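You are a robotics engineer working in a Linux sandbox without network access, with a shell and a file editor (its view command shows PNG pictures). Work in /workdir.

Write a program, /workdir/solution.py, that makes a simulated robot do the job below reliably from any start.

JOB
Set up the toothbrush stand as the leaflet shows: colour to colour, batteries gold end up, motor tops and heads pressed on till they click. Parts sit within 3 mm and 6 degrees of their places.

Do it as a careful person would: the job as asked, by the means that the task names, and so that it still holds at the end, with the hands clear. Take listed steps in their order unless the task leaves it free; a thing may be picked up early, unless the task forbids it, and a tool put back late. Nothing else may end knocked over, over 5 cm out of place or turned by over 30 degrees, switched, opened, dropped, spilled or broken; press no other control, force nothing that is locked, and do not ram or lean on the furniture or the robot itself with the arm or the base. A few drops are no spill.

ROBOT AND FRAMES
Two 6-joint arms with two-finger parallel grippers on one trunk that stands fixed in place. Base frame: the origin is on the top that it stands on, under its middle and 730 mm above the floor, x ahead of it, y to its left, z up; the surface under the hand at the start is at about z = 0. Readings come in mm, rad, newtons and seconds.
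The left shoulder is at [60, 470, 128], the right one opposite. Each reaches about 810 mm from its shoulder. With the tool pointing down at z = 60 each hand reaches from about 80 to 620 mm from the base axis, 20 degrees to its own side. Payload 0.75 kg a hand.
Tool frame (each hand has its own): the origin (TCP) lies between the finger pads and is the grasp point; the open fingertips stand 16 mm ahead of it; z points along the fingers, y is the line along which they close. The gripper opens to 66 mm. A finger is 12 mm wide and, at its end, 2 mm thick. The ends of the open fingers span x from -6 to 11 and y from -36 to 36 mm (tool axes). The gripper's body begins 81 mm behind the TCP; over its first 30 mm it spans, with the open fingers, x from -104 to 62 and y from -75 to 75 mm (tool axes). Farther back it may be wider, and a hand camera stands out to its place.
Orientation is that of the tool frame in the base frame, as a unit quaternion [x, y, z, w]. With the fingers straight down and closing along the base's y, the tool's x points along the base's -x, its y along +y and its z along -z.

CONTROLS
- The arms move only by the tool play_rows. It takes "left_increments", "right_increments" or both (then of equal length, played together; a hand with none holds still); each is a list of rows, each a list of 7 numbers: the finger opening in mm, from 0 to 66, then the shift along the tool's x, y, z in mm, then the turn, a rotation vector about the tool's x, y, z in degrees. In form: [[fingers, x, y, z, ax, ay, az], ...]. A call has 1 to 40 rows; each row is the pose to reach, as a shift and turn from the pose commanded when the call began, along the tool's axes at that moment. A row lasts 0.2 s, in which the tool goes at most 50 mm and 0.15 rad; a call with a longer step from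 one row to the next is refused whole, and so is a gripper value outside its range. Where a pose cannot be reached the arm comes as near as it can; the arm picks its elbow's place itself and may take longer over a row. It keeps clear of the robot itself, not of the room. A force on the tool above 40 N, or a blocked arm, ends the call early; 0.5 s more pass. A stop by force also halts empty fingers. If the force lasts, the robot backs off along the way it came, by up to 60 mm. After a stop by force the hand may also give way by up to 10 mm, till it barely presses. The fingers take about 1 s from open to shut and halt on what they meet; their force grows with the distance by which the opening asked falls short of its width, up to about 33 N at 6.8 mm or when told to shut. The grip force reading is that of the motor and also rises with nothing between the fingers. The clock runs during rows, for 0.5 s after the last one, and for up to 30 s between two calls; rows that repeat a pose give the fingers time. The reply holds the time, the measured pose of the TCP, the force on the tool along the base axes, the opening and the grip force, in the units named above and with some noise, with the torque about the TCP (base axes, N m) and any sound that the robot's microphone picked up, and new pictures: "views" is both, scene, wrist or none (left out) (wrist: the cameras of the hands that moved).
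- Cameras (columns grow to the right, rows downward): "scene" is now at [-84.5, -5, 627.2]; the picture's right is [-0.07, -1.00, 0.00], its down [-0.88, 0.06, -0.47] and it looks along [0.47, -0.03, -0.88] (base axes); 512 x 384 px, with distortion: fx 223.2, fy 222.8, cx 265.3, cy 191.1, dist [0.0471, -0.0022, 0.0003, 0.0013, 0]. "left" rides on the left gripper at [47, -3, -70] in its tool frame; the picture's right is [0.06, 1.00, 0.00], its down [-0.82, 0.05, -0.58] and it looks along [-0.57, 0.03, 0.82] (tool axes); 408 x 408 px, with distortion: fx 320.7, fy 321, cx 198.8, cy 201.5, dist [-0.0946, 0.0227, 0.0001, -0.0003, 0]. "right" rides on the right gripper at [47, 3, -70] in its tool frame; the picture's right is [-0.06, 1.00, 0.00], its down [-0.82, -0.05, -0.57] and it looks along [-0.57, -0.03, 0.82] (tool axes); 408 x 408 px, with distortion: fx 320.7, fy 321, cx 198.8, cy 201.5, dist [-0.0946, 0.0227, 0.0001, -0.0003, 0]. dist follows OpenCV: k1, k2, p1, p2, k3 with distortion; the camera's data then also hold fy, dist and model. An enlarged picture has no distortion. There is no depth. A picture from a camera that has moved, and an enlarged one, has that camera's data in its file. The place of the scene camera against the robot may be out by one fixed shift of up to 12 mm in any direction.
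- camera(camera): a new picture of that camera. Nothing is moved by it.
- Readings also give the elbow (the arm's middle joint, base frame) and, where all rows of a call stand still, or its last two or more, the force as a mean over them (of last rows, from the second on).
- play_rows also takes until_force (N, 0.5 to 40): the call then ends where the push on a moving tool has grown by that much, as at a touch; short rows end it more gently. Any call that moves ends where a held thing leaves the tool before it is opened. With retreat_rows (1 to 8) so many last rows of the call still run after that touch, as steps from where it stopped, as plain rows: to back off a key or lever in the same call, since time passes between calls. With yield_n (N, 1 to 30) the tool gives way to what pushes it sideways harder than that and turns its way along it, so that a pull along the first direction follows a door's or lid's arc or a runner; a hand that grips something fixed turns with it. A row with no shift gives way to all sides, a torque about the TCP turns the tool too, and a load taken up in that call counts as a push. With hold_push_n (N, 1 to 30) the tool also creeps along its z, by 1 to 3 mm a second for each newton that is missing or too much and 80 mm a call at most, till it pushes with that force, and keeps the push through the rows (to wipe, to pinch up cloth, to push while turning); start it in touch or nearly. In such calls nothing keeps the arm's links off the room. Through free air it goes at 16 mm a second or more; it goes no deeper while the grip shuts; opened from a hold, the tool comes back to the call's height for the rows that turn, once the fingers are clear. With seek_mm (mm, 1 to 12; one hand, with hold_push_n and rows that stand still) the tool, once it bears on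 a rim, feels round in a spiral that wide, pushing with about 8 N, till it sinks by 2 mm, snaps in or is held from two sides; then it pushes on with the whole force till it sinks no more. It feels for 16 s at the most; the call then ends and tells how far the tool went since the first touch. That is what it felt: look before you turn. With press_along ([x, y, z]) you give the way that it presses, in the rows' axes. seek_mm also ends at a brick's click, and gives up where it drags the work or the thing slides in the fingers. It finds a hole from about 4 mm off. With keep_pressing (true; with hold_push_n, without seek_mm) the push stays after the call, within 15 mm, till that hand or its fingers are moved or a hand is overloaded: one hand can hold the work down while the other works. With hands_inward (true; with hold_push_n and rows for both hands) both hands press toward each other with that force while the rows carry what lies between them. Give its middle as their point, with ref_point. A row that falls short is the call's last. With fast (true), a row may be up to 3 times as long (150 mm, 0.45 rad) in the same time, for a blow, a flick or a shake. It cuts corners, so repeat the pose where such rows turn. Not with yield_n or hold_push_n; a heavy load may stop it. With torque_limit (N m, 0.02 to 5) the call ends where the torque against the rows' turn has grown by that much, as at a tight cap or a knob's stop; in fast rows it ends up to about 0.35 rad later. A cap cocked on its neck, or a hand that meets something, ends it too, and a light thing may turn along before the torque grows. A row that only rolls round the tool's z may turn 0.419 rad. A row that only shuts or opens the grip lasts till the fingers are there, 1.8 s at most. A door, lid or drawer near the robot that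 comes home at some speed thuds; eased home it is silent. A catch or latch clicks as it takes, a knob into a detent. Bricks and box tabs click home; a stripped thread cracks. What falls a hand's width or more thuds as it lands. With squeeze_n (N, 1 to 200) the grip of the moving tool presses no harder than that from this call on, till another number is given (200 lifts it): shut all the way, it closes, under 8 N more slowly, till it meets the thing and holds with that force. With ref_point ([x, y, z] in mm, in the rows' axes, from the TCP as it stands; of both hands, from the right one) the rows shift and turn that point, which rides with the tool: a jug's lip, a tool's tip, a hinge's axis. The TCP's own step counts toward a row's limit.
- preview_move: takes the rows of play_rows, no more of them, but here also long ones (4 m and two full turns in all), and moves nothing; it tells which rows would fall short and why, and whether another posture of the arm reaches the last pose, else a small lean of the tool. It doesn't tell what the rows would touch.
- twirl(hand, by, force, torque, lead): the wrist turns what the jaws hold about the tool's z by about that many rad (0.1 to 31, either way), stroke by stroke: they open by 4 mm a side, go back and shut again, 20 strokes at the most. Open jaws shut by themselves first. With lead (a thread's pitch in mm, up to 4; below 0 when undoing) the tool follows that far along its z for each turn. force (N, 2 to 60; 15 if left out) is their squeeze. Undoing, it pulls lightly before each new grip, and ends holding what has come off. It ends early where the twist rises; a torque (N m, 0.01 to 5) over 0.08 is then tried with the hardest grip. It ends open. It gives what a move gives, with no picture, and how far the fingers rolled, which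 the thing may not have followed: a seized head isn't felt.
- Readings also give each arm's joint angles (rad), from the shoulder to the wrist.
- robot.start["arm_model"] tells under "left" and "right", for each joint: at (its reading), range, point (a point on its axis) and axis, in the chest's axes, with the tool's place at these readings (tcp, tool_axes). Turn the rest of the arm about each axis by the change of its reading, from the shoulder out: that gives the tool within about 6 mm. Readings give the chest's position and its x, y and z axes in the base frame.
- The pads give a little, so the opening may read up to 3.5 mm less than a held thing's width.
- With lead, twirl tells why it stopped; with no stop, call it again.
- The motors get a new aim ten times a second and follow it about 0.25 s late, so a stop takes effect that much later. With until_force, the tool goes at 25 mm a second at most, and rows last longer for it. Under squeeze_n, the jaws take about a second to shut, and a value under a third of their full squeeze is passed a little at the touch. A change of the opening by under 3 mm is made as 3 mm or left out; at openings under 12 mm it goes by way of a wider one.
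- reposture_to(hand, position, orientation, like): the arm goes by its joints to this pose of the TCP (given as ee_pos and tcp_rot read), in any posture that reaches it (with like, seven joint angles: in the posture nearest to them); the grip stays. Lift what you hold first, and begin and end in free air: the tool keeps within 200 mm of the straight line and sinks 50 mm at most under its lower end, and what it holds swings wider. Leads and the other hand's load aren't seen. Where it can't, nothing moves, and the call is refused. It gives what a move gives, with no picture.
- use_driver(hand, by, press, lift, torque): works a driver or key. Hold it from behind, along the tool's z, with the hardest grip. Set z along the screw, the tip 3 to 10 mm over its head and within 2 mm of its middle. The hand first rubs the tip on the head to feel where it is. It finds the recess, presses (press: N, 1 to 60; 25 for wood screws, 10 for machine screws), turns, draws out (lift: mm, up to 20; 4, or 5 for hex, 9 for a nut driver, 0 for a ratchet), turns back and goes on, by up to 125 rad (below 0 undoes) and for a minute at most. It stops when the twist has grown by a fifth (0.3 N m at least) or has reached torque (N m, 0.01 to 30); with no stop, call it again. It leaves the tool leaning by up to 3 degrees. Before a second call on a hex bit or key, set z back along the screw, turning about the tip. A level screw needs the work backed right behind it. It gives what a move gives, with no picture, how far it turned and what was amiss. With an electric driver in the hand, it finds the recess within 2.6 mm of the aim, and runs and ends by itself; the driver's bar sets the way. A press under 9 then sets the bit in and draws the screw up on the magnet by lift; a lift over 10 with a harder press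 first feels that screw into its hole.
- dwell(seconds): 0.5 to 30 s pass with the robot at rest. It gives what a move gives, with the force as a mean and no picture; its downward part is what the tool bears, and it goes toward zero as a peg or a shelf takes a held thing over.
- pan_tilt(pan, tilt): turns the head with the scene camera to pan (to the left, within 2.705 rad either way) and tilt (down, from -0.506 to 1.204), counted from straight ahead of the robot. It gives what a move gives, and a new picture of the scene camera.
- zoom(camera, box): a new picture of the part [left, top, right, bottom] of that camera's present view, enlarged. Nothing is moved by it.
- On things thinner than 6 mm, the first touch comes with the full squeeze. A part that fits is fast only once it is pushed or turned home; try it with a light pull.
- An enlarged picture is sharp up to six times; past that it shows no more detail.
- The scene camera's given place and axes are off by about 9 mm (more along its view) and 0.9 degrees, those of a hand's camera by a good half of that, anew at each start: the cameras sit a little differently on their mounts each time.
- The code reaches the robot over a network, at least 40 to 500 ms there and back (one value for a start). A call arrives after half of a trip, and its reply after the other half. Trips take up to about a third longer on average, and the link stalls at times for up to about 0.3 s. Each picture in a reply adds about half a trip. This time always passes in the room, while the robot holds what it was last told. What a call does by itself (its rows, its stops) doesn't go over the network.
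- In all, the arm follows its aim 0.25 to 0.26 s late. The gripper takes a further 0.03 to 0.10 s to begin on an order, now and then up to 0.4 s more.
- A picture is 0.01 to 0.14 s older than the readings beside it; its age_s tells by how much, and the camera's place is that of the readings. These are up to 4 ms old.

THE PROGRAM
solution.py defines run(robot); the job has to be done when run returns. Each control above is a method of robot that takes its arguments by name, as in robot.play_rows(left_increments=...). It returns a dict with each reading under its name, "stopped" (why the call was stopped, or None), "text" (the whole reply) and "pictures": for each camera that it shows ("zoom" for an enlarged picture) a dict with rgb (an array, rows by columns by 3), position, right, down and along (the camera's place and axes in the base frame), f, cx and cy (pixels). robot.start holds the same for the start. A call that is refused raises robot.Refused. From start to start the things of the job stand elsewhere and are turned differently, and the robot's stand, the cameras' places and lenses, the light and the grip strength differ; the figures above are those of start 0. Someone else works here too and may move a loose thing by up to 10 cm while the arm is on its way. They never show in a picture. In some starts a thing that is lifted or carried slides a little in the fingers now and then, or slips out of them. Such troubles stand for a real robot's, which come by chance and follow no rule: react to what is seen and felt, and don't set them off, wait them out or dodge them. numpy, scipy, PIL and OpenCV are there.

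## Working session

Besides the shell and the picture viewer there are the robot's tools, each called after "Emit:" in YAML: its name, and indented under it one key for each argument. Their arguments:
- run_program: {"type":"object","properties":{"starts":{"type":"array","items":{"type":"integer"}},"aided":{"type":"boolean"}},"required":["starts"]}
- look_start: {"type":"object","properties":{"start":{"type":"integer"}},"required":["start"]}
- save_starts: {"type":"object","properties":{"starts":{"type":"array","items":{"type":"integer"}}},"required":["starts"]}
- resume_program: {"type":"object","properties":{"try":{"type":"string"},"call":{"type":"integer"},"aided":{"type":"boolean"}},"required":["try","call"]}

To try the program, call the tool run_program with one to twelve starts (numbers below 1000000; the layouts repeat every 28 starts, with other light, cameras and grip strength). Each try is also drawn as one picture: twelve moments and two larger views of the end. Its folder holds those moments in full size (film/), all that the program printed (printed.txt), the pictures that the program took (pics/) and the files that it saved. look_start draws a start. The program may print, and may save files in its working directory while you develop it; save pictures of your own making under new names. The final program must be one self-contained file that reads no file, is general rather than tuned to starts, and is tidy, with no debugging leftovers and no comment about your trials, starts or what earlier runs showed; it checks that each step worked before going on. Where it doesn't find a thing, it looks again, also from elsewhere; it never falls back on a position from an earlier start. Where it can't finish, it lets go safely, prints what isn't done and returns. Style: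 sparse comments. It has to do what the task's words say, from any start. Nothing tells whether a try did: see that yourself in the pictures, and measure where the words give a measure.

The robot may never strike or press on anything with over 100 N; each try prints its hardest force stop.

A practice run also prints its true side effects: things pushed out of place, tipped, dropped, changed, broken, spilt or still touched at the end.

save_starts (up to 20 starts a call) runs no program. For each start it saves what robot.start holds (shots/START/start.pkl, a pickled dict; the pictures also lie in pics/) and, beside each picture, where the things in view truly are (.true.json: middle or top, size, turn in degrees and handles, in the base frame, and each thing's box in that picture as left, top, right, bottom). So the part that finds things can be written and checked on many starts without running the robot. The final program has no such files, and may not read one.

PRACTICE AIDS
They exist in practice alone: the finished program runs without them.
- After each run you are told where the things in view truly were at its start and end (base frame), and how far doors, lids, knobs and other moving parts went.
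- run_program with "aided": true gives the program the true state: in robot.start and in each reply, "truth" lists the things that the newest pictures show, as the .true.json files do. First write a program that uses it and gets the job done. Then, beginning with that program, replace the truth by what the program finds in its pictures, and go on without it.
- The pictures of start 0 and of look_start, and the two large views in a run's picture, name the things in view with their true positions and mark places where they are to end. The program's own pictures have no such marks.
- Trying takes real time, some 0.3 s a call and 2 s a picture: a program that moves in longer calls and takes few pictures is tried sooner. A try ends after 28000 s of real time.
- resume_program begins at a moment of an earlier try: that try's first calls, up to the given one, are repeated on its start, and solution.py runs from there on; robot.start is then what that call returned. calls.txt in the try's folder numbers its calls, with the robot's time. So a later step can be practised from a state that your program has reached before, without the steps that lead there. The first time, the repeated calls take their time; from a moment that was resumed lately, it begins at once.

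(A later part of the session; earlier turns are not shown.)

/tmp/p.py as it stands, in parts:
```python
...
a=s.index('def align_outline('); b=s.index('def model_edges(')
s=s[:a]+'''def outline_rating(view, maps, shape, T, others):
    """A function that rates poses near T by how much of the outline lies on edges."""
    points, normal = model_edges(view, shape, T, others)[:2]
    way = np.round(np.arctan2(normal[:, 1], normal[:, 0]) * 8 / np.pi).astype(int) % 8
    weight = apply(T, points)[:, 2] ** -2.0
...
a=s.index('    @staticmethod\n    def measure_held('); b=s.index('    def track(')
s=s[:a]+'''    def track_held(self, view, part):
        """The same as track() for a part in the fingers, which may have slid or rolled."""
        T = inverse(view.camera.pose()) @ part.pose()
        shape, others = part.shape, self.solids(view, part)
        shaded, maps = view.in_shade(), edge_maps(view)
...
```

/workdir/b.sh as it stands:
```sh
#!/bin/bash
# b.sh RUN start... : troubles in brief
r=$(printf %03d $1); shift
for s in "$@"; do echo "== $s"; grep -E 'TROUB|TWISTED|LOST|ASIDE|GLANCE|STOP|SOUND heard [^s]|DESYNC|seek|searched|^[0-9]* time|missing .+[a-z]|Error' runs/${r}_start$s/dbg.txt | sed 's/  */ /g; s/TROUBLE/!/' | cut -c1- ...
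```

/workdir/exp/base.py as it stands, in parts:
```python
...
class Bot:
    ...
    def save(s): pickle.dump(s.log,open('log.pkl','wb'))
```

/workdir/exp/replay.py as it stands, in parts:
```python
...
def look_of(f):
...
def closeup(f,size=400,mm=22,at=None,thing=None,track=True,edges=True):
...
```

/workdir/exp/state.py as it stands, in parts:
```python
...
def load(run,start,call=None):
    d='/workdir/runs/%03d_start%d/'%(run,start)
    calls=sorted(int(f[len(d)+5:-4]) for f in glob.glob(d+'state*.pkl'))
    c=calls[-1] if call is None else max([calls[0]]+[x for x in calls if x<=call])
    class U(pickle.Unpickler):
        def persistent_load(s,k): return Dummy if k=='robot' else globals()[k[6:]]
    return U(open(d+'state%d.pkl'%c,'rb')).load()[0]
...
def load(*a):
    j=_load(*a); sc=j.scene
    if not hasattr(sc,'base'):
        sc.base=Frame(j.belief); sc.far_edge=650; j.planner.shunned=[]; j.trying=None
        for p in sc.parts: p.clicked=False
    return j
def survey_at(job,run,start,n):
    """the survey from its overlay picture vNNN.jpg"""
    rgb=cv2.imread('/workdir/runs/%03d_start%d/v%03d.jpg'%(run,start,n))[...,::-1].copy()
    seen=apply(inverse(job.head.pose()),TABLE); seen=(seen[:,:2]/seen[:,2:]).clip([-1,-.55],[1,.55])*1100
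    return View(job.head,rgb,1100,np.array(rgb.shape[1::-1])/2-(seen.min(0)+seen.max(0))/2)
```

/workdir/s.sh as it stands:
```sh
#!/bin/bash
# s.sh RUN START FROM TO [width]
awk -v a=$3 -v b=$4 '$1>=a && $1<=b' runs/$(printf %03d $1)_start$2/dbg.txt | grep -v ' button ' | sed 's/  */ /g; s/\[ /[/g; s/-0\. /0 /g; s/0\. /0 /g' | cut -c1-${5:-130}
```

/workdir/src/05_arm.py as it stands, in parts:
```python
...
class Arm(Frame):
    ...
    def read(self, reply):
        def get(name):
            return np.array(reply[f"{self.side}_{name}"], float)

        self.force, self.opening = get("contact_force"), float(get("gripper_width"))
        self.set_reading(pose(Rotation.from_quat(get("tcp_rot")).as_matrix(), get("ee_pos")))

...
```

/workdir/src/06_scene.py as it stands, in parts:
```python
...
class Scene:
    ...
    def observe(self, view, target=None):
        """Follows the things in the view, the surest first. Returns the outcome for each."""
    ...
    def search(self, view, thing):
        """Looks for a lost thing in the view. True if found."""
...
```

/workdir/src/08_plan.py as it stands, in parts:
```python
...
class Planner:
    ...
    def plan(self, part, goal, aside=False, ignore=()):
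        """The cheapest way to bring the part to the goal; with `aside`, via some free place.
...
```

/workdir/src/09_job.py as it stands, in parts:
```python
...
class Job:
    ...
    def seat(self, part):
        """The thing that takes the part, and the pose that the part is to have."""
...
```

Emit:
run_program:
  starts: [16,19,8,11,6,14,5,10]

```text
start 16: the program ran to its end; ended at 1205 s after 751 calls; force stops 0; side effects: none; picture: runs/022_start16/film.png
truly, at the start (base frame, mm): red brush handle middle [400.0, 228.0, 47.0], turned -3.0 degrees; black brush battery middle [252.0, 334.0, 7.0], turned 0.0 degrees; yellow brush handle middle [300.0, 161.0, 47.0], turned -8.0 degrees; black brush battery middle [294.0, 211.0, 33.0], turned -109.0 degrees; green brush handle middle [372.0, 46.0, 27.0], turned -3.0 degrees; black brush battery middle [265.0, 163.0, 33.0], turned -90.0 degrees; blue brush handle middle [345.0, 184.0, 47.0], turned -91.0 degrees; black brush battery middle [472.0, 249.0, 7.0], turned -91.0 degrees; orange rinse beaker middle [401.0, 321.0, 42.0], turned -25.0 degrees; teal toothpaste tube middle [415.0, -222.0, 63.0], turned 65.0 degrees; red motor top middle [320.0, -416.0, 21.0], turned 171.0 degrees; red brush head middle [263.0, -411.0, 41.0], turned -90.0 degrees; yellow motor top middle [511.0, -294.0, 13.0], turned 170.0 degrees; yellow brush head middle [263.0, -357.0, 41.0], turned -90.0 degrees; green motor top middle [321.0, -355.0, 21.0], turned -151.0 degrees; green brush head middle [263.0, -303.0, 41.0], turned -90.0 degrees
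truly, at the end (base frame, mm): red brush handle middle [292.0, 11.0, 55.0], turned -93.0 degrees; yellow brush handle middle [291.0, -43.0, 55.0], turned -93.0 degrees; black brush battery middle [292.0, 11.0, 83.0], turned -116.0 degrees; green brush handle middle [291.0, -97.0, 55.0], turned -90.0 degrees; blue brush handle middle [291.0, -151.0, 55.0], turned -89.0 degrees; orange rinse beaker middle [353.0, -16.0, 54.0], turned -94.0 degrees; teal toothpaste tube middle [353.0, -124.0, 71.0], turned 91.0 degrees; red motor top middle [292.0, 11.0, 124.0], turned -73.0 degrees; red brush head middle [290.0, 10.0, 171.0], turned -87.0 degrees; yellow motor top middle [291.0, -43.0, 124.0], turned -6.0 degrees; yellow brush head middle [289.0, -43.0, 171.0], turned -93.0 degrees; green motor top middle [291.0, -97.0, 124.0], turned -46.0 degrees; green brush head middle [289.0, -97.0, 171.0], turned -92.0 degrees; blue motor top middle [291.0, -151.0, 124.0], turned -15.0 degrees; blue brush head middle [290.0, -151.0, 172.0], turned -89.0 degrees; brush head board middle [335.0, -330.0, 11.0], turned -90.0 degrees

start 19: the program ran to its end; ended at 1532 s after 761 calls; force stops 0; side effects: none; picture: runs/022_start19/film.png
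truly, at the start (base frame, mm): red brush handle middle [336.0, 331.0, 47.0], turned 168.0 degrees; black brush battery middle [310.0, 256.0, 33.0], turned 107.0 degrees; yellow brush handle middle [369.0, 434.0, 13.0], turned 3.0 degrees; black brush battery middle [277.0, 289.0, 33.0], turned 159.0 degrees; green brush handle middle [246.0, 125.0, 13.0], turned 0.0 degrees; black brush battery middle [289.0, 338.0, 33.0], turned 177.0 degrees; blue brush handle middle [315.0, 379.0, 47.0], turned 128.0 degrees; black brush battery middle [371.0, 176.0, 33.0], turned 3.0 degrees; orange rinse beaker middle [416.0, 307.0, 46.0], turned 41.0 degrees; teal toothpaste tube middle [361.0, -355.0, 55.0], turned -139.0 degrees; red motor top middle [476.0, -217.0, 13.0], turned -24.0 degrees; red brush head middle [263.0, -311.0, 41.0], turned -90.0 degrees; yellow motor top middle [490.0, -118.0, 13.0], turned -126.0 degrees; yellow brush head middle [263.0, -257.0, 41.0], turned -90.0 degrees; green motor top middle [347.0, -109.0, 16.0], turned 56.0 degrees; green brush head middle [263.0, -203.0, 41.0], turned -90.0 degrees
truly, at the end (base frame, mm): red brush handle middle [291.0, 111.0, 55.0], turned -89.0 degrees; black brush battery middle [292.0, 3.0, 83.0], turned 104.0 degrees; yellow brush handle middle [291.0, 57.0, 55.0], turned -90.0 degrees; black brush battery middle [291.0, 58.0, 83.0], turned 152.0 degrees; green brush handle middle [291.0, 3.0, 55.0], turned -89.0 degrees; black brush battery middle [292.0, 111.0, 83.0], turned 164.0 degrees; blue brush handle middle [291.0, -51.0, 55.0], turned -87.0 degrees; black brush battery middle [291.0, -51.0, 83.0], turned 31.0 degrees; orange rinse beaker middle [352.0, 84.0, 54.0], turned 39.0 degrees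; teal toothpaste tube middle [353.0, -24.0, 71.0], turned 119.0 degrees; red motor top middle [291.0, 111.0, 124.0], turned 63.0 degrees; red brush head middle [290.0, 111.0, 171.0], turned -90.0 degrees; yellow motor top middle [291.0, 57.0, 124.0], turned 0.0 degrees; yellow brush head middle [290.0, 57.0, 171.0], turned -92.0 degrees; green motor top middle [291.0, 3.0, 124.0], turned -166.0 degrees; green brush head middle [289.0, 3.0, 171.0], turned -93.0 degrees

start 8: the program ran to its end; ended at 1395 s after 721 calls; force stops 0; side effects: none; picture: runs/022_start8/film.png
truly, at the start (base frame, mm): red brush handle middle [274.0, 330.0, 47.0], turned -91.0 degrees; black brush battery middle [238.0, 362.0, 33.0], turned 37.0 degrees; yellow brush handle middle [277.0, 454.0, 47.0], turned 21.0 degrees; black brush battery middle [225.0, 426.0, 33.0], turned -118.0 degrees; green brush handle middle [378.0, 430.0, 47.0], turned 138.0 degrees; black brush battery middle [265.0, 392.0, 33.0], turned -111.0 degrees; blue brush handle middle [306.0, 384.0, 47.0], turned -174.0 degrees; black brush battery middle [291.0, 217.0, 25.0], turned -176.0 degrees; orange rinse beaker middle [439.0, 308.0, 26.0], turned -101.0 degrees; teal toothpaste tube middle [294.0, -237.0, 63.0], turned 174.0 degrees; red motor top middle [294.0, -193.0, 21.0], turned -65.0 degrees; red brush head middle [213.0, -261.0, 41.0], turned -90.0 degrees; yellow motor top middle [320.0, -44.0, 13.0], turned 92.0 degrees; yellow brush head middle [213.0, -207.0, 41.0], turned -90.0 degrees; green motor top middle [428.0, -165.0, 13.0], turned -117.0 degrees; green brush head middle [213.0, -153.0, 41.0], turned -90.0 degrees
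truly, at the end (base frame, mm): red brush handle middle [241.0, 161.0, 55.0], turned -89.0 degrees; yellow brush handle middle [241.0, 107.0, 55.0], turned -91.0 degrees; green brush handle middle [241.0, 53.0, 55.0], turned -91.0 degrees; blue brush handle middle [241.0, -1.0, 55.0], turned -91.0 degrees; orange rinse beaker middle [302.0, 135.0, 54.0], turned -170.0 degrees; teal toothpaste tube middle [303.0, 25.0, 71.0], turned -90.0 degrees; red motor top middle [241.0, 161.0, 124.0], turned -51.0 degrees; red brush head middle [239.0, 161.0, 171.0], turned -91.0 degrees; yellow motor top middle [241.0, 107.0, 124.0], turned -5.0 degrees; yellow brush head middle [241.0, 105.0, 171.0], turned -13.0 degrees; green motor top middle [241.0, 53.0, 124.0], turned -114.0 degrees; green brush head middle [239.0, 53.0, 171.0], turned -93.0 degrees; blue motor top middle [241.0, -1.0, 124.0], turned -58.0 degrees; blue brush head middle [239.0, -1.0, 171.0], turned -91.0 degrees; brush handle board middle [279.0, 357.0, 10.0], turned -91.0 degrees; brush head board middle [284.0, -181.0, 11.0], turned -90.0 degrees

start 11: the program ran to its end; ended at 1534 s after 725 calls; force stops 0; side effects: none; picture: runs/022_start11/film.png
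truly, at the start (base frame, mm): red brush handle middle [364.0, 350.0, 47.0], turned 34.0 degrees; black brush battery middle [316.0, 371.0, 33.0], turned -23.0 degrees; yellow brush handle middle [302.0, 414.0, 47.0], turned 123.0 degrees; black brush battery middle [248.0, 335.0, 33.0], turned -80.0 degrees; green brush handle middle [344.0, 235.0, 47.0], turned -60.0 degrees; black brush battery middle [291.0, 308.0, 33.0], turned -46.0 degrees; blue brush handle middle [394.0, 412.0, 47.0], turned 88.0 degrees; black brush battery middle [252.0, 195.0, 7.0], turned 1.0 degrees; orange rinse beaker middle [440.0, 323.0, 46.0], turned 176.0 degrees; teal toothpaste tube middle [437.0, -167.0, 63.0], turned -49.0 degrees; red motor top middle [350.0, -194.0, 21.0], turned -126.0 degrees; red brush head middle [263.0, -261.0, 41.0], turned -90.0 degrees; yellow motor top middle [378.0, -143.0, 21.0], turned -141.0 degrees; yellow brush head middle [263.0, -207.0, 41.0], turned -90.0 degrees; green motor top middle [366.0, -87.0, 21.0], turned -26.0 degrees; green brush head middle [263.0, -153.0, 41.0], turned -90.0 degrees
truly, at the end (base frame, mm): red brush handle middle [291.0, 161.0, 55.0], turned -91.0 degrees; black brush battery middle [292.0, 161.0, 83.0], turned -55.0 degrees; yellow brush handle middle [291.0, 107.0, 55.0], turned -90.0 degrees; black brush battery middle [292.0, 52.0, 83.0], turned -82.0 degrees; green brush handle middle [291.0, 53.0, 55.0], turned -90.0 degrees; black brush battery middle [291.0, 108.0, 83.0], turned -55.0 degrees; blue brush handle middle [291.0, -1.0, 55.0], turned -92.0 degrees; black brush battery middle [292.0, -1.0, 83.0], turned 146.0 degrees; orange rinse beaker middle [352.0, 134.0, 54.0], turned 176.0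 degrees; teal toothpaste tube middle [353.0, 27.0, 71.0], turned -89.0 degrees; red motor top middle [291.0, 161.0, 124.0], turned -62.0 degrees; red brush head middle [289.0, 161.0, 171.0], turned -93.0 degrees; yellow motor top middle [291.0, 107.0, 124.0], turned -108.0 degrees; yellow brush head middle [289.0, 108.0, 171.0], turned -92.0 degrees; green motor top middle [291.0, 53.0, 124.0], turned -53.0 degrees; green brush head middle [289.0, 53.0, 171.0], turned -92.0 degrees

start 6: the program did not end by itself; ended at 41 s after 23 calls; force stops 0; side effects: none; picture: runs/022_start6/film.png
truly, at the start (base frame, mm): red brush handle middle [280.0, 313.0, 47.0], turned -90.0 degrees; black brush battery middle [232.0, 430.0, 33.0], turned -63.0 degrees; yellow brush handle middle [326.0, 498.0, 13.0], turned 173.0 degrees; black brush battery middle [351.0, 397.0, 33.0], turned -102.0 degrees; green brush handle middle [260.0, 235.0, 47.0], turned 28.0 degrees; black brush battery middle [283.0, 404.0, 33.0], turned -12.0 degrees; blue brush handle middle [280.0, 367.0, 47.0], turned -90.0 degrees; black brush battery middle [381.0, 253.0, 33.0], turned -174.0 degrees; orange rinse beaker middle [372.0, 329.0, 46.0], turned -99.0 degrees; teal toothpaste tube middle [162.0, -63.0, 55.0], turned -121.0 degrees; red motor top middle [391.0, -23.0, 13.0], turned -153.0 degrees; red brush head middle [222.0, -252.0, 41.0], turned -95.0 degrees; yellow motor top middle [455.0, -254.0, 13.0], turned 130.0 degrees; yellow brush head middle [227.0, -198.0, 41.0], turned -95.0 degrees; green motor top middle [309.0, -138.0, 21.0], turned -175.0 degrees; green brush head middle [232.0, -144.0, 41.0], turned -95.0 degrees
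truly, at the end (base frame, mm): red brush handle middle [280.0, 313.0, 47.0], turned -90.0 degrees; black brush battery middle [232.0, 430.0, 33.0], turned -63.0 degrees; yellow brush handle middle [326.0, 498.0, 13.0], turned 173.0 degrees; black brush battery middle [351.0, 397.0, 33.0], turned -102.0 degrees; green brush handle middle [260.0, 235.0, 47.0], turned 28.0 degrees; black brush battery middle [283.0, 404.0, 33.0], turned -12.0 degrees; blue brush handle middle [280.0, 367.0, 47.0], turned -90.0 degrees; black brush battery middle [381.0, 253.0, 33.0], turned -174.0 degrees; orange rinse beaker middle [372.0, 329.0, 46.0], turned -99.0 degrees; teal toothpaste tube middle [162.0, -63.0, 55.0], turned -121.0 degrees; red motor top middle [391.0, -23.0, 13.0], turned -153.0 degrees; red brush head middle [222.0, -252.0, 41.0], turned -95.0 degrees; yellow motor top middle [455.0, -254.0, 13.0], turned 130.0 degrees; yellow brush head middle [227.0, -198.0, 41.0], turned -95.0 degrees; green motor top middle [309.0, -138.0, 21.0], turned -175.0 degrees; green brush head middle [232.0, -144.0, 41.0], turned -95.0 degrees

start 14: the program ran to its end; ended at 1434 s after 665 calls; force stops 0; side effects: none; picture: runs/022_start14/film.png
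truly, at the start (base frame, mm): red brush handle middle [316.0, 313.0, 47.0], turned 104.0 degrees; black brush battery middle [252.0, 208.0, 33.0], turned 151.0 degrees; yellow brush handle middle [224.0, 323.0, 47.0], turned -130.0 degrees; black brush battery middle [274.0, 379.0, 7.0], turned 7.0 degrees; green brush handle middle [372.0, 152.0, 47.0], turned 35.0 degrees; black brush battery middle [313.0, 254.0, 33.0], turned -161.0 degrees; blue brush handle middle [269.0, 267.0, 47.0], turned -83.0 degrees; black brush battery middle [237.0, 139.0, 33.0], turned -120.0 degrees; orange rinse beaker middle [372.0, 227.0, 46.0], turned -79.0 degrees; teal toothpaste tube middle [294.0, -359.0, 63.0], turned 16.0 degrees; red motor top middle [332.0, -175.0, 21.0], turned 127.0 degrees; red brush head middle [213.0, -361.0, 41.0], turned -90.0 degrees; yellow motor top middle [379.0, -359.0, 21.0], turned 17.0 degrees; yellow brush head middle [213.0, -307.0, 41.0], turned -90.0 degrees; green motor top middle [373.0, -256.0, 21.0], turned 91.0 degrees; green brush head middle [213.0, -253.0, 41.0], turned -90.0 degrees
truly, at the end (base frame, mm): red brush handle middle [241.0, 61.0, 55.0], turned -96.0 degrees; black brush battery middle [241.0, 61.0, 83.0], turned 150.0 degrees; yellow brush handle middle [241.0, 7.0, 55.0], turned -90.0 degrees; green brush handle middle [241.0, -47.0, 55.0], turned -90.0 degrees; black brush battery middle [241.0, -47.0, 83.0], turned -146.0 degrees; blue brush handle middle [241.0, -101.0, 55.0], turned -89.0 degrees; orange rinse beaker middle [303.0, 34.0, 54.0], turned -83.0 degrees; teal toothpaste tube middle [302.0, -74.0, 71.0], turned -90.0 degrees; red motor top middle [241.0, 61.0, 124.0], turned -138.0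 degrees; red brush head middle [240.0, 60.0, 171.0], turned -84.0 degrees; yellow motor top middle [241.0, 7.0, 124.0], turned -152.0 degrees; yellow brush head middle [239.0, 7.0, 171.0], turned -88.0 degrees; green motor top middle [241.0, -47.0, 124.0], turned -52.0 degrees; green brush head middle [239.0, -47.0, 171.0], turned -92.0 degrees; blue motor top middle [241.0, -101.0, 124.0], turned 88.0 degrees; blue brush head middle [239.0, -101.0, 171.0], turned -92.0 degrees

start 5: the program ran to its end; ended at 1025 s after 628 calls; force stops 0; side effects: none; picture: runs/022_start5/film.png
truly, at the start (base frame, mm): red brush handle middle [280.0, 213.0, 47.0], turned -90.0 degrees; black brush battery middle [310.0, 285.0, 33.0], turned 144.0 degrees; yellow brush handle middle [280.0, 321.0, 47.0], turned -90.0 degrees; black brush battery middle [329.0, 231.0, 33.0], turned -13.0 degrees; green brush handle middle [274.0, 97.0, 27.0], turned -20.0 degrees; black brush battery middle [255.0, 284.0, 33.0], turned 151.0 degrees; blue brush handle middle [352.0, 305.0, 47.0], turned -57.0 degrees; black brush battery middle [297.0, 149.0, 33.0], turned -14.0 degrees; orange rinse beaker middle [363.0, 158.0, 46.0], turned 21.0 degrees; teal toothpaste tube middle [311.0, -363.0, 63.0], turned -74.0 degrees; red motor top middle [359.0, -345.0, 21.0], turned 74.0 degrees; red brush head middle [213.0, -361.0, 41.0], turned -90.0 degrees; yellow motor top middle [447.0, -306.0, 13.0], turned 141.0 degrees; yellow brush head middle [213.0, -307.0, 41.0], turned -90.0 degrees; green motor top middle [305.0, -310.0, 21.0], turned -109.0 degrees; green brush head middle [213.0, -253.0, 41.0], turned -90.0 degrees
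truly, at the end (base frame, mm): red brush handle middle [241.0, 61.0, 55.0], turned -90.0 degrees; black brush battery middle [241.0, 61.0, 83.0], turned 130.0 degrees; yellow brush handle middle [241.0, 7.0, 55.0], turned -89.0 degrees; black brush battery middle [241.0, -101.0, 83.0], turned -77.0 degrees; green brush handle middle [241.0, -47.0, 55.0], turned -87.0 degrees; blue brush handle middle [241.0, -101.0, 55.0], turned -91.0 degrees; black brush battery middle [241.0, -47.0, 83.0], turned -56.0 degrees; orange rinse beaker middle [302.0, 35.0, 54.0], turned 17.0 degrees; teal toothpaste tube middle [303.0, -74.0, 71.0], turned -90.0 degrees; red motor top middle [241.0, 61.0, 124.0], turned 70.0 degrees; red brush head middle [239.0, 61.0, 171.0], turned -90.0 degrees; yellow motor top middle [241.0, 7.0, 124.0], turned 55.0 degrees; yellow brush head middle [239.0, 7.0, 171.0], turned -88.0 degrees; green motor top middle [241.0, -47.0, 124.0], turned 5.0 degrees; green brush head middle [239.0, -47.0, 171.0], turned -91.0 degrees; blue motor top middle [241.0, -101.0, 124.0], turned -142.0 degrees

start 10: the program ran to its end; ended at 1972 s after 874 calls; force stops 1, the hardest at 47 N; side effects: none; picture: runs/022_start10/film.png
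truly, at the start (base frame, mm): red brush handle middle [234.0, 405.0, 13.0], turned 178.0 degrees; black brush battery middle [267.0, 215.0, 33.0], turned 151.0 degrees; yellow brush handle middle [353.0, 265.0, 47.0], turned 1.0 degrees; black brush battery middle [310.0, 307.0, 33.0], turned 3.0 degrees; green brush handle middle [316.0, 96.0, 27.0], turned -6.0 degrees; black brush battery middle [254.0, 317.0, 33.0], turned -76.0 degrees; blue brush handle middle [280.0, 267.0, 47.0], turned -90.0 degrees; black brush battery middle [357.0, 362.0, 25.0], turned -69.0 degrees; orange rinse beaker middle [369.0, 196.0, 46.0], turned 89.0 degrees; teal toothpaste tube middle [329.0, -279.0, 63.0], turned 162.0 degrees; red motor top middle [343.0, -212.0, 21.0], turned 58.0 degrees; red brush head middle [194.0, -365.0, 41.0], turned -95.0 degrees; yellow motor top middle [347.0, -350.0, 21.0], turned -164.0 degrees; yellow brush head middle [199.0, -311.0, 41.0], turned -95.0 degrees; green motor top middle [251.0, -198.0, 21.0], turned 176.0 degrees; green brush head middle [204.0, -257.0, 41.0], turned -95.0 degrees
truly, at the end (base frame, mm): red brush handle middle [241.0, 61.0, 55.0], turned -87.0 degrees; yellow brush handle middle [241.0, 7.0, 55.0], turned -89.0 degrees; black brush battery middle [241.0, 6.0, 83.0], turned -11.0 degrees; green brush handle middle [241.0, -47.0, 55.0], turned -90.0 degrees; blue brush handle middle [241.0, -101.0, 55.0], turned -90.0 degrees; orange rinse beaker middle [302.0, 34.0, 54.0], turned 91.0 degrees; teal toothpaste tube middle [303.0, -75.0, 71.0], turned 90.0 degrees; red motor top middle [241.0, 61.0, 124.0], turned -28.0 degrees; red brush head middle [240.0, 61.0, 171.0], turned -91.0 degrees; yellow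 motor top middle [241.0, 7.0, 124.0], turned -57.0 degrees; yellow brush head middle [239.0, 7.0, 171.0], turned -91.0 degrees; green motor top middle [241.0, -47.0, 124.0], turned 4.0 degrees; green brush head middle [239.0, -47.0, 171.0], turned -91.0 degrees; blue motor top middle [241.0, -101.0, 124.0], turned -160.0 degrees; blue brush head middle [239.0, -101.0, 171.0], turned -94.0 degrees; brush head board middle [275.0, -292.0, 11.0], turned -95.0 degrees
```

```bash
cd /workdir; ls runs/022_start6; cat runs/022_start6/printed.txt | tail -20; cat runs/022_start6/dbg.txt | cut -c1-200; tail -4 runs/022_start6/calls.txt; ./b.sh 22 16 19 8 11 14 5 10; for s in 16 19 8 11 14 5 10; do cat runs/022_start$s/printed.txt; done
```

```text
calls.txt
dbg.txt
film
film.png
l002.pkl
l003.pkl
l004.pkl
log.pkl
pics
printed.txt
solution.py
v001.jpg
v002.jpg
v003.jpg
17 survey 1 missing []
19   v2 True d [-7.3 -0.9  2.9  0.8  0.4 -1.1] cam 5.5 n8
21   v3 True d [ 1.5 -0.6  0.6  0.2 -0.3 -0. ] cam 2.1 n4
20 34.0 s play_rows
21 34.2 s zoom
22 40.5 s play_rows
23 40.8 s zoom
== 16
17 survey 1 missing ['battery'] | 51 ASIDE green handle | 249 GLANCE battery 81 | 249 ! the battery has been moved | 263 LOST battery | 263 survey 82 missing ['battery'] | 316 seek battery False 101 | (+3) 324 seek battery True 105 | 553 ! the blue head has gone | 750 TWISTED red handle 0.24211889188636138 | 751 time 1368 | 
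== 19
698 searched seat 229 | 710 TWISTED tube 6.276001566866679 | (+4) 746 TWISTED tube 2.803286624441183 | 760 TWISTED blue handle 0.0638278722853793 | 761 time 1497 | 
== 8
520 TWISTED blue handle -0.3948563454952751 | 584 searched True 188 | 584 ! the yellow head has moved | (+2) 721 time 1496 | 
== 11
505 TWISTED blue handle -0.39301922725371563 | 725 time 1585 | 
== 14
83 GLANCE battery 23 | 83 ! the battery has been moved | 370 ! out of reach | 519 TWISTED blue handle 0.180815317725739 | 664 TWISTED red handle 0.31399201456640835 | 665 time 1457 | 
== 5
243 ! the battery has gone | 627 TWISTED green handle -0.15481919319779414 | 628 time 1174 | 
== 10
58 ASIDE green handle | 83 searched True 26 | 185 ! out of reach | (+2) 675 ! the yellow head cannot be lined up | 727 STOPPED stopped in row 15 (right hand): the force on the tool passed its limit at 47 N | 727 ! stopped in row 15 (right hand): the force on the tool passed its limit at 47 N (the  | 851 TWISTED red handle -1.4066323060670713 | 862 TWISTED red handle 0.5034806735473005 | 873 TWISTED yellow handle 0.6923380092333317 | 874 time 1864 | 
```

```bash
cd /workdir && free -m; cat /sys/fs/cgroup/memory.max /sys/fs/cgroup/memory.events /sys/fs/cgroup/memory.peak 2>/dev/null; dmesg 2>/dev/null | tail -3; ls -la runs/022_start6/*.pkl runs/022_start6/*.txt; cat > /tmp/t.py <<'E'
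import resource
def mem(s): print(s,resource.getrusage(resource.RUSAGE_SELF).ru_maxrss//1024,'MB')
exec(open('/workdir/exp/state.py').read()); mem('loaded')
sc,v,t=look_of('/workdir/runs/022_start6/l004.pkl')
print({k.name:r for k,r in sc.observe(v,t).items() if r is not None}); mem('look')
j=load(22,8,300); mem('state')
p=[p for p in j.scene.parts if p.state=='loose'][0]; print(p.name); j.planner.plan(p,j.seat(p)[1],True); mem('plan')
v=survey_at(j,22,8,1); mem('survey')
j.scene.search(v,j.scene.parts[0]); mem('search')
E
python3 /tmp/t.py
```

```text
               total        used        free      shared  buff/cache   available
Mem:            3987         436        2757          13        1051        3550
Swap:              0           0           0
-rw-r--r-- 1 agent agent    377 Jan  1  1970 runs/022_start6/calls.txt
-rw-r--r-- 1 agent agent    139 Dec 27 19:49 runs/022_start6/dbg.txt
-rw-r--r-- 1 agent agent 282262 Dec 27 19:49 runs/022_start6/l002.pkl
-rw-r--r-- 1 agent agent 280301 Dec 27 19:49 runs/022_start6/l003.pkl
-rw-r--r-- 1 agent agent 279019 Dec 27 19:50 runs/022_start6/l004.pkl
-rw-r--r-- 1 agent agent  23803 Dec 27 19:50 runs/022_start6/log.pkl
-rw-r--r-- 1 agent agent      0 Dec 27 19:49 runs/022_start6/printed.txt
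loaded 228 MB
{'stand': True, 'tube': True, 'red top': True, 'blue head': True, 'green head': True, 'yellow head': True}
look 228 MB
state 228 MB
red top
plan 228 MB
survey 288 MB
search 288 MB
```

```bash
cd /workdir && ./s.sh 22 8 555 640 120 | head -70
```

```text
555 v177 True d [0.2 0.2 0.1 1.4 0.8 0.1] cam 0.0 n1
555 goes to 0 [234.9 54.6 138.4] left 1.7
557 v178 True d [0 0 0 0.1 0 -0.1] cam 0.5 n4
559 v179 True d [0 0 0 0.1 0 0 ] cam 1.0 n5
559 hover [-1.1 0.6 19.9 0.2 0 -0.4]
561 v180 True d [0 0 0 0.1 0.1 0.1] cam 0.1 n5
561 hover [1.3 -0.2 20.5 0.2 -0.2 0.3]
563 v181 True d [0 0 0 0 0 0.1] cam 0.3 n4
563 hover [1.3 -1.6 21.1 -0.2 -0.3 0.3]
565 v182 True d [0 0 0 0 0 -0.] cam 0.1 n4
565 hover [-0.5 -1. 20.2 -0.3 0.2 -0.3]
567 v183 True d [0 0 0 0 0 -0.] cam 0.1 n4
567 hover [-0.6 -0.2 19.9 -0.1 0.2 -0.2]
568 entered [0.3 -2.2 9.9 -0.5 -0.7 0 ] [2.8 0.4 6.9]
569 down [1. -3.1 7. -1.3 -0.5 0.1] [-1.5 -0.5 8.2]
570 v184 True d [0 0 0.1 0.1 0 -0.2] cam 0.0 n1
570 turn -0.045738507205444055
571 press 6 [1.1 -3.1 7. -1.4 -0.6 0.1] [1. -0.9 9.9] dq [0 -0.1 0.1 0.2 0 -0.3]
572 press 10 [1. -1.5 4.4 -0.7 -0.5 0 ] [-0.8 4.6 11. ] dq [0 0.1 0.2 0.6 0.4 -0.4]
573 press 14 [0 -2. 4.1 -0.8 -0.3 -0.1] [0.7 -1.1 16.2] dq [-0.1 0.1 0.2 0.2 0.4 -0.1]
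574 SOUND heard snap
574 press 18 [-1.1 0.3 -0.4 -0.1 0.1 -0.1] [2.3 -4.3 19.8] dq [0 0.3 0.5 0.2 0.6 -0.2]
577 v185 True d [1.1 -1.1 0.8 0.3 0.3 -1.8] cam 1.5 n7
577 SET green head [0.1 0.1 0.3 -1.8] True
577 ===== yellow head 1248s
577 plan yellow head cost 5.5 left tilt -40 at 13 room 7.6
581 v186 True d [-1. 0.2 1.2 0 0.1 -0.1] cam 1.5 n2
581 plan yellow head cost 5.4 left tilt -40 at 13 room 7.6
584 v187 None d [0 0 0 0 0 0.] cam 0.0 n0
584 searched True 188
584 TROUBLE the yellow head has moved
599 survey 189 missing []
599 ===== yellow head 1277s
599 plan yellow head cost 7.7 left tilt -40 at 13 room 7.7
602 v190 True d [-0.9 0.8 1.5 -0.9 0.3 -0.2] cam 2.2 n2
602 plan yellow head cost 7.6 left tilt -40 at 13 room 7.6
604 v191 True d [0.3 0.4 -0.6 -0.2 -0.1 -0.4] cam 0.7 n1
609 v192 True d [1.1 0.1 -0.5 -0.2 0.2 0.6] cam 0.6 n2
611 at grasp [0.3 1.2 0.5 -0.2 -0.1 -0.2]
612 closed 11.3 want 11.6 28.3
614 v193 True d [0.4 0.1 0 -1.1 2.8 5. ] cam 1.1 n2
614 goes to 0 [235.8 108.9 137.9] left 3.1
616 v194 True d [-0.4 -0.1 0.1 0.2 -0.4 -0.8] cam 1.6 n3
618 v195 True d [0.2 0 -0.2 -0.1 0.2 -0.1] cam 0.8 n4
618 hover [0.2 0.8 20.1 -0.2 0.1 -0.2]
619 entered [1. 0.2 8.9 -0.4 -0.3 0 ] [1.1 -1.4 6.2]
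620 down [1.8 -0.9 4.9 -0.9 -0.8 0.4] [0.1 -2.5 11.8]
621 v196 True d [-0.3 -0.1 0.2 0.1 -0.3 -0.8] cam 0.0 n1
621 turn -0.4426920993241946
622 press 6 [2. -0.7 4.9 -0.6 -1.5 -0.6] [-0.4 -1.7 11. ] dq [-0.1 0 0.2 0.2 -0.1 -0.1]
623 press 10 [1.4 -0.4 4.3 -0.7 -1.3 -0.5] [0.9 -4.5 14.9] dq [-0.1 0 0.3 0 -0.2 -0.2]
624 press 14 [0.2 0.2 2.9 -0.5 -0.9 -0.2] [0.1 0.3 17.1] dq [-0.1 0.1 0.2 -0.5 0.1 -0.2]
625 SOUND heard snap
625 press 18 [-1.5 1. -1. -0.2 -0.4 -0.1] [-0.3 4. 18.7] dq [-0.1 0.4 0.4 -1. -0.1 -0.2]
628 v197 True d [1. -1.3 2.5 -0.2 0 -0.5] cam 2.8 n6
628 SET yellow head [0 -0.2 0.2 -0.1] True
628 ===== red head 1329s
628 plan red head cost 7.8 right tilt 0 at 10 room 7.6
632 v198 True d [0.8 3.3 0.2 0 -0.2 -0.1] cam 3.0 n2
632 plan red head cost 7.7 right tilt -15 at 11 room 6.6
634 v199 True d [-1.8 1. 1.1 0 0.1 0.2] cam 1.8 n1
634 plan red head cost 7.6 right tilt -15 at 11 room 6.7
636 v200 True d [-0.6 0.2 0 -0.2 -0.1 0.3] cam 0.6 n1
```

```bash
cd /workdir && cat > /tmp/t.py <<'E'
exec(open('/workdir/exp/state.py').read())
R='/workdir/runs/022_start8/l%03d.pkl'
ims=[closeup(R%n,400,42) for n in (186,187,190,191,192,193,195,197)]
Image.fromarray(np.vstack([np.hstack(ims[:4]),np.hstack(ims[4:])])).save('/tmp/a.png')
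E
python3 /tmp/t.py; grep -n -A22 'def head_shape' src/02_shapes.py; sed -n 1,125p src/02_shapes.py
```

```text
157:def head_shape(colour):
158-    neck = lathe([(0, 6.35, colour), (17.5, 6.8, WHITE), (35.3, 4.4, WHITE), (55, 3.45)])
159-    brush = [piece(sideways(-2.1, 59.9, 6.85), sideways(3.2, 59.9, 6.85), WHITE),
160-             piece(sideways(-10.35, 59.9, 5.95), sideways(-2.1, 59.9, 5.95), WHITE, OTHER)]
161-    return Shape(neck + brush,
162-                 [post(0, 17, 6.5), post(17, 53, 6.5, 3.3), box(-10.5, 3.3, -6.7, 6.7, 53, 67)])
163-
164-
165-def beaker_shape():
166-    return Shape(lathe([(0, 24, ORANGE), (75, 28)]) + [patch(75, 25.6, HOLE)], [post(0, 75, 24, 28)], True)
167-
168-
169-def tube_shape():
170-    body = [piece(ring(*a), ring(*b), TEAL) for a, b in zip(TUBE, TUBE[1:])]
171-    return Shape(lathe([(0, 14, WHITE), (16, 14)]) + body,
172-                 [post(0, 45, 14.5, 16), box(-12.5, 12.5, -18, 18, 45, 66),
173-                  box(-9.5, 9.5, -19.5, 19.5, 66, 84), box(-6, 6, -21, 21, 84, 98),
174-                  box(-3.5, 3.5, -21.5, 21.5, 98, 110)])
175-
176-
177-def stand_shape():
178-    def plate(z, inset):
179-        return square(z, -62.5 + inset, 62.5 - inset, -110 + inset, 110 - inset, 4 - inset)
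# Solid models. A thing's z is its upright axis and its front is -x.

WOOD, BOARD, WHITE, BLACK, RED, YELLOW, GREEN, BLUE, TEAL, ORANGE, GOLD, OTHER, HOLE = range(13)
COLOURS = {"red": RED, "yellow": YELLOW, "green": GREEN, "blue": BLUE}
ROW = {"red": 81.0, "yellow": 27.0, "green": -27.0, "blue": -81.0}
SIDES = 32
AROUND = np.arange(SIDES) * 2 * np.pi / SIDES
PLATE_Z, BOARD_Z, BOARD_HALF = 14.0, 8.0, 110.0
SOCKET_X, SOCKET_Z, FLOOR_Z, BUTTON_Z = -34.0, 44.0, 16.0, 55.0
BEAKER_AT, TUBE_AT = (28.0, 54.0), (28.0, -54.0)
TUBE = np.array([(16, 14.5, 14.5), (40, 13.4, 16.2), (63, 10.6, 18), (87, 6, 19.8), (110, 0.6, 21.5)])
LEAFLET_HALF, LEAFLET_RUN, LEAFLET_Z = 212.0, 154.0, 266.0


def ring(z, rx, ry=None, at=(0, 0)):
    ry = rx if ry is None else ry
    return np.c_[at[0] + rx * np.cos(AROUND), at[1] + ry * np.sin(AROUND), np.full(SIDES, z)]


def square(z, x0, x1, y0, y1, corner=0.05):
    arc = np.linspace(0, np.pi / 2, SIDES // 4)
    middles = [(x1 - corner, y1 - corner), (x0 + corner, y1 - corner),
               (x0 + corner, y0 + corner), (x1 - corner, y0 + corner)]
    return np.vstack([np.c_[x + corner * np.cos(arc + i * np.pi / 2),
                            y + corner * np.sin(arc + i * np.pi / 2), np.full(len(arc), z)]
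                      for i, (x, y) in enumerate(middles)])


def piece(low, high, side, bottom=None, top=None):
    return low, high, [side] * SIDES + [side if bottom is None else bottom,
                                        side if top is None else top]


def lathe(profile, at=(0, 0)):
    """Pieces from rows (z, radius, colour from here up to the next row)."""
    return [piece(ring(a[0], a[1], at=at), ring(b[0], b[1], at=at), a[2])
            for a, b in zip(profile, profile[1:])]


def patch(z, radius, colour, at=(0, 0)):
    return piece(ring(z - 0.03, radius, at=at), ring(z + 0.03, radius, at=at), colour)


def sideways(x, z, ry, rz=None):
    return ring(x, ry, rz)[:, [2, 0, 1]] + [0, 0, z]


class Shape:
    """Convex pieces, each spanned by two rings, with a colour class on every face."""

    def __init__(self, pieces, blocks=(), is_round=False, pitch=None, count=900):
        self.is_round = is_round
        self.low, self.high, self.colour = (np.array(v) for v in zip(*pieces))
        self.blocks = list(blocks)
        corners = np.concatenate([self.low, self.high], 1)
        middle = (self.low + self.high) / 2
        axis = unit(self.high.mean(1) - self.low.mean(1))[:, None]
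        cap = unit(np.cross(self.low[:, 8] - self.low[:, 0], self.low[:, 16] - self.low[:, 0]))
        cap = (cap * np.sign((cap * axis[:, 0]).sum(1, keepdims=True)))[:, None]
        rise = self.high - self.low
        side = unit(np.cross(np.roll(middle, -1, 1) - middle, rise + np.roll(rise, -1, 1)))
        side *= np.sign((side * (middle - middle.mean(1, keepdims=True))).sum(2, keepdims=True))
        self.normal = np.concatenate([side, -cap, cap], 1)
        self.offset = (self.normal @ corners.transpose(0, 2, 1)).max(2)
        self.middles = corners.mean(1)
        self.radii = np.linalg.norm(corners - self.middles[:, None], axis=2).max(1)
        self.corners = corners.reshape(-1, 3)
        self.middle = (self.corners.min(0) + self.corners.max(0)) / 2
        self.radius = np.linalg.norm(self.corners - self.middle, axis=1).max()
        self.pitch = pitch or max(0.8, self.radius / 50)
        rings = np.unique(np.concatenate([self.low, self.high]).round(4), axis=0)
        self.rim, self.rim_way = self.along(rings.reshape(-1, 3),
                                            np.roll(rings, -1, 1).reshape(-1, 3))
        self.skin = self.cover(count)

    def along(self, a, b):
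        """Evenly spaced points on the segments from a to b, and their directions."""
        length = np.linalg.norm(b - a, axis=1)
        end = np.cumsum(length)
        s = np.arange(self.pitch / 2, end[-1], self.pitch)
        i = np.searchsorted(end, s)
        way = unit(b - a)[i]
        return b[i] - way * (end[i] - s)[:, None], way

    def outline(self, eye):
        """Points that may lie on an edge in a picture taken from eye, and the edges' directions."""
        facing = self.normal[:, :SIDES] @ eye > self.offset[:, :SIDES]
        change = facing != np.roll(facing, 1, 1)
        if not change.any():
            return self.rim, self.rim_way
        points, way = self.along(self.low[change], self.high[change])
        return np.vstack([self.rim, points]), np.vstack([self.rim_way, way])

    def cast(self, eye, rays):
        """For the rays that hit: their indices, the distances and the colours, farthest first."""
        to = self.middles - eye
        reach = rays @ to.T
        i, j = np.nonzero((to ** 2).sum(1) - reach ** 2 < self.radii ** 2)
        slope = np.einsum("nfk,nk->nf", self.normal[j], rays[i])
        t = (self.offset - self.normal @ eye)[j] / np.where(np.abs(slope) < 1e-9, 1e-9, slope)
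        enter = np.where(slope <= -1e-9, t, -np.inf)
        face, near = enter.argmax(1), enter.max(1)
        hit = np.nonzero((near > 0) & (near < np.where(slope > -1e-9, t, np.inf).min(1)))[0]
        hit = hit[np.argsort(-near[hit])]
        return i[hit], near[hit], self.colour[j[hit], face[hit]]

    def cover(self, count):
        """Points spread over the outside: places, normals times area, colours."""
        ends = [np.broadcast_to(r.mean(1, keepdims=True), r.shape) for r in (self.low, self.high)]
        a = np.stack([self.low, ends[0], ends[1]], 1)
        b = np.stack([self.high, self.low, self.high], 1)
        a2, b2 = np.roll(a, -1, 2), np.roll(b, -1, 2)
        area = np.cumsum(np.linalg.norm(np.cross(b2 - a, b - a2), axis=-1)) / 2
        n = np.arange(count) + 0.5
        at = np.unravel_index(np.searchsorted(area, n / count * area[-1]), a.shape[:3])
        u, v = (n * 0.7549 % 1)[:, None], (n * 0.5698 % 1)[:, None]
        v = np.where(at[1][:, None] > 0, np.sqrt(v), v)
        places = (a[at] * (1 - u) + a2[at] * u) * (1 - v) + (b[at] * (1 - u) + b2[at] * u) * v
        face = at[0], np.where(at[1] > 0, SIDES - 1 + at[1], at[2])
        normals = self.normal[face]
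        depth = self.normal @ (places + 0.02 * normals).T - self.offset[..., None]
        depth[at[0], 0, np.arange(count)] = 1
        bare = depth.max(1).min(0) > 0
        return places[bare], normals[bare] * area[-1] / count, self.colour[face][bare]
```

View /tmp/a.png

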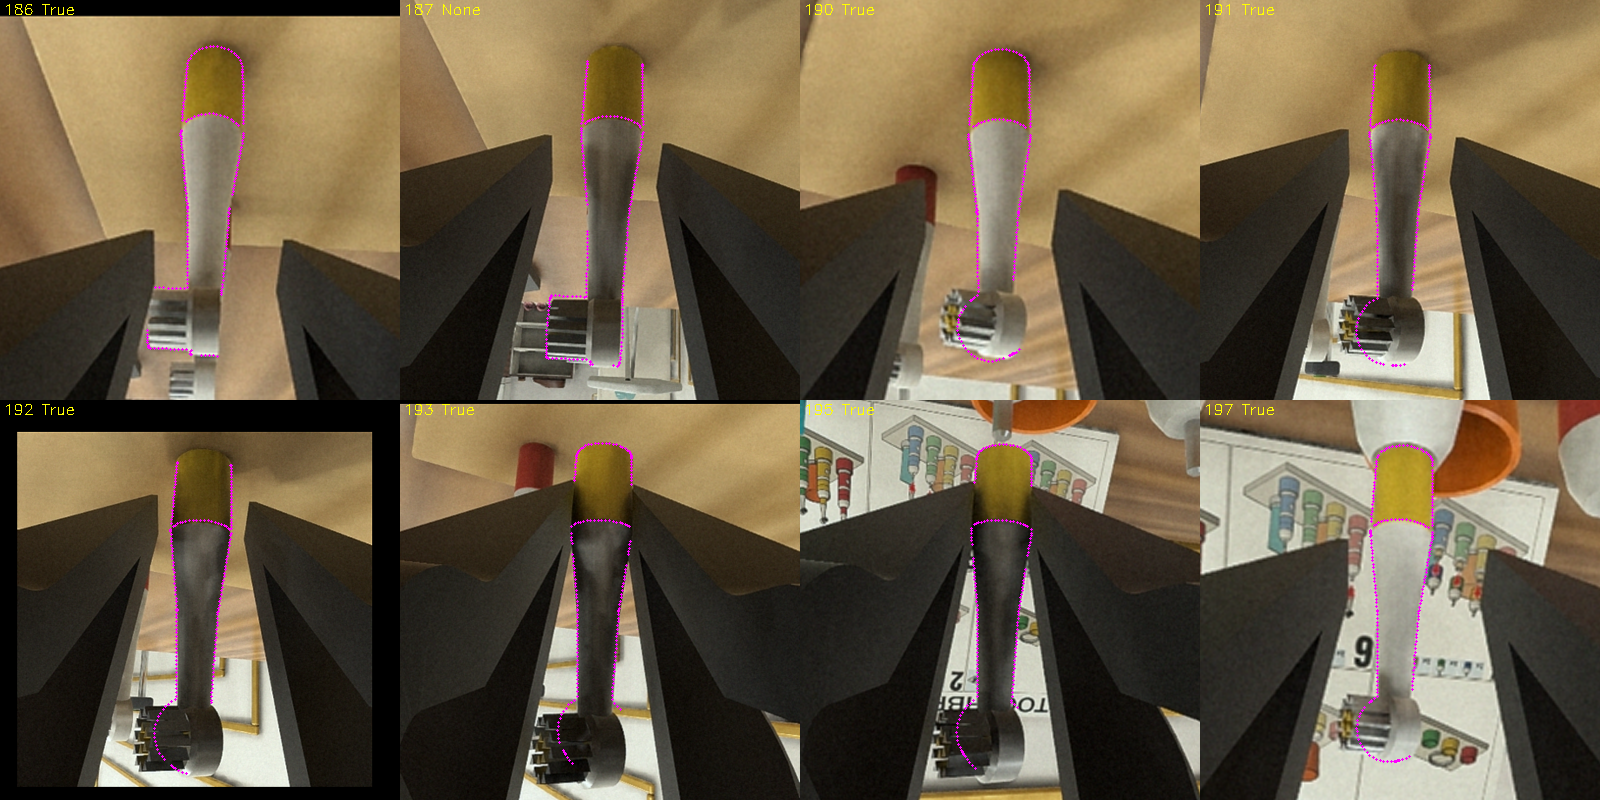

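```bash
cd /workdir && grep -n '===== red head' runs/022_start14/dbg.txt; ./s.sh 22 14 520 665 110 | awk '/===== red head/{p=1} p' | grep -v 'press\|hover' | head -32; echo; grep -n 'REVIEW\|SET tube\|===== tube' runs/022_start19/dbg.txt | cut -c1-150;  ./s.sh 22 19 690 750 110 | grep -v plan | head -50
```

```text
482:593 ===== red head 1331s
593 ===== red head 1331s
593 plan red head cost 2.4 right tilt -15 at 11 room 6.7
596 v189 True d [3.3 3. 3.5 0.3 -0.4 0.2] cam 4.5 n4
596 plan red head cost 2.4 right tilt -15 at 11 room 6.8
598 v190 True d [-0.2 0.1 0.4 0 0 0.4] cam 0.4 n2
600 v191 True d [-0.1 0.1 0.4 -0.1 -0.1 0.1] cam 0.4 n2
600 at grasp [1. 0.2 0.5 0 -0.1 0.5]
601 closed 11.9 want 11.8 25.1
603 v192 True d [0 1.5 -0.3 -3.1 0 0.1] cam 0.7 n3
603 goes to 0 [242.6 58.2 138.5] left 0.5
605 v193 True d [0 -0.1 -0.1 0 0 0 ] cam 2.6 n2
607 v194 True d [0 0.7 -0.3 -0.2 -0.1 -12.1] cam 0.8 n3
609 v195 True d [0 0.2 -0.1 -0.3 0 0.2] cam 0.5 n4
610 entered [1.1 1.6 6.5 0.2 0 0.1] [3.7 9.1 7.7]
611 down [1.1 2.5 6.5 0.9 -0.3 0.1] [4.3 11.6 7.2]
612 v196 True d [0 0.1 0 0 0 0 ] cam 0.0 n1
612 turn 0.18940694452517065
615 SOUND heard snap
618 v197 True d [-0.8 1.7 0.4 -0.7 -0.2 11.4] cam 1.2 n5
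618 SET red head [0.3 0 0.8 11.6] True
618 ===== stand 1380s
631 survey 198 missing []
633 v199 True d [0.4 1.1 0.4 -0.3 0.1 0.8] cam 2.1 n12
636 v200 True d [-0.6 0 1.1 0 0 1. ] cam 1.2 n8
639 v201 True d [-0.1 -0.3 0.6 -0.2 -0.1 -0.3] cam 0.7 n10
642 v202 True d [-0.1 -0.3 0.5 0.1 0.4 -1.2] cam 1.2 n11
644 v203 True d [0.2 -0.1 -0.2 0.1 0.1 0.1] cam 0.3 n11
647 v204 True d [-0.3 -0.1 -0.6 -0.2 0 0.2] cam 0.5 n8
649 v205 True d [-0.1 0.5 1. 0 0.2 -0.6] cam 1.5 n11
651 v206 True d [0 -0.1 -0.1 0 0.1 0.3] cam 0.1 n11
651 REVIEW [('tube', '-0.1', '0.8'), ('red handle', '0.2', '1.1'), ('yellow handle', '-0.7', '0.8'), ('green h
651 ===== red handle 1435s

26:49 ===== tube 325s
52:85 SET tube [ 1.8 -1.4  0.7 -0.4] False
420:532 REVIEW [('tube', '0.6', '1.0'), ('red handle', '0.4', '1.4'), ('yellow handle', '0.4', '1.1'), ('green handle', '3.6', '1.4'), ('blue handle',
564:695 REVIEW [('tube', '3.9', '1.3'), ('red handle', '0.8', '1.3'), ('yellow handle', '-0.0', '1.0'), ('green handle', '1.4', '1.2'), ('blue handle'
565:695 ===== tube 1406s
577:710 ===== tube 1428s
591:728 ===== tube 1450s
691 v225 True d [0.1 0 -0.2 0 0.1 -0.2] cam 0.2 n11
693 v226 True d [-0.5 -0.9 0 0 0 1.4] cam 0.8 n12
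695 v227 True d [0.9 0.7 0.9 0 0 -0.2] cam 1.3 n15
695 REVIEW [('tube', '3.9', '1.3'), ('red handle', '0.8', '1.3'), ('yellow handle', '-0.0', '1.0'), ('green ha
695 ===== tube 1406s
698 v228 None d [1. -1.3 1.8 -0.2 -0.1 -0.3] cam 2.1 n9
698 searched seat 229
700 v230 True d [0.1 -0.2 1.3 -0.1 -0.4 0 ] cam 1.6 n5
703 v231 None d [-0.2 -0.4 0.1 -0.1 0 0 ] cam 0.5 n3
705 at grasp [0.1 0.3 0.5 -0.1 0 0.1]
706 closed 25.7 want 27.6 16.1
707 twisted -0.32164546358824475
710 v232 True d [0.2 -1.1 0.3 1.4 0.7 7.2] cam 0.4 n8
710 TWISTED tube 6.276001566866679
710 ===== tube 1428s
712 v233 True d [-0.8 -0.2 1.1 0.6 0 -0.2] cam 1.1 n9
715 v234 True d [0 -1.2 -1.1 0.2 0.1 -0.7] cam 1.1 n10
718 v235 True d [0 0.3 1. 0 -0.3 0.1] cam 1.2 n5
722 v236 True d [0.1 0 0.1 0 0 0 ] cam 0.1 n5
723 at grasp [0.6 0.8 -0.2 0 0 0 ]
724 closed 26.1 want 27.7 16.4
725 twisted -0.37139079509740197
728 v237 None d [0.1 -0.1 -1.2 0 0.1 0 ] cam 1.2 n9
728 searched seat 238
728 TWISTED tube 46.708533156494404
728 ===== tube 1450s
731 v239 None d [-0.2 0.8 0.6 0.2 0 0.1] cam 0.5 n10
731 searched seat 240
735 v241 True d [1.7 0.8 -0.1 0.4 -0.6 -0.4] cam 1.7 n10
738 v242 True d [0.5 -0.1 1.2 0.1 0.2 0 ] cam 1.8 n3
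740 v243 True d [-0.4 -0.2 0.3 -0.1 0 0.1] cam 0.6 n3
741 at grasp [0 1.1 0.1 -0.4 -0.1 0.2]
742 closed 30.7 want 34.5 18.7
743 twisted -0.06812229051715685
746 v244 None d [0.9 -0.1 -3.4 0.1 -0.5 0.1] cam 3.9 n8
746 searched seat 245
746 TWISTED tube 2.803286624441183
746 ===== blue handle 1474s
749 v246 True d [0.3 0.8 0.4 -0.1 -0.5 -0.5] cam 1.1 n5
```

```bash
cd /workdir && cat > /tmp/t.py <<'E'
exec(open('/workdir/exp/state.py').read())
R='/workdir/runs/022_start19/l%03d.pkl'
ims=[closeup(R%n,330,60) for n in (228,231,232,237,244)]
R='/workdir/runs/022_start14/l%03d.pkl'
ims+=[closeup(R%n,330,16,np.array([-2,0,58.])) for n in (192,193,194,196,197)]
Image.fromarray(np.vstack([np.hstack(ims[:5]),np.hstack(ims[5:])])).save('/tmp/a.png')
E
python3 /tmp/t.py; ./s.sh 22 19 690 712 130 | grep plan
```

```text
695 plan tube cost 2.6 right tilt -40 at 38 room 9.0
698 plan tube cost 3.3 right tilt -40 at 38 room 6.5
710 plan tube cost 2.8 right tilt -40 at 38 room 13.2
712 plan tube cost 2.8 right tilt -29 at 37 room 7.9
```

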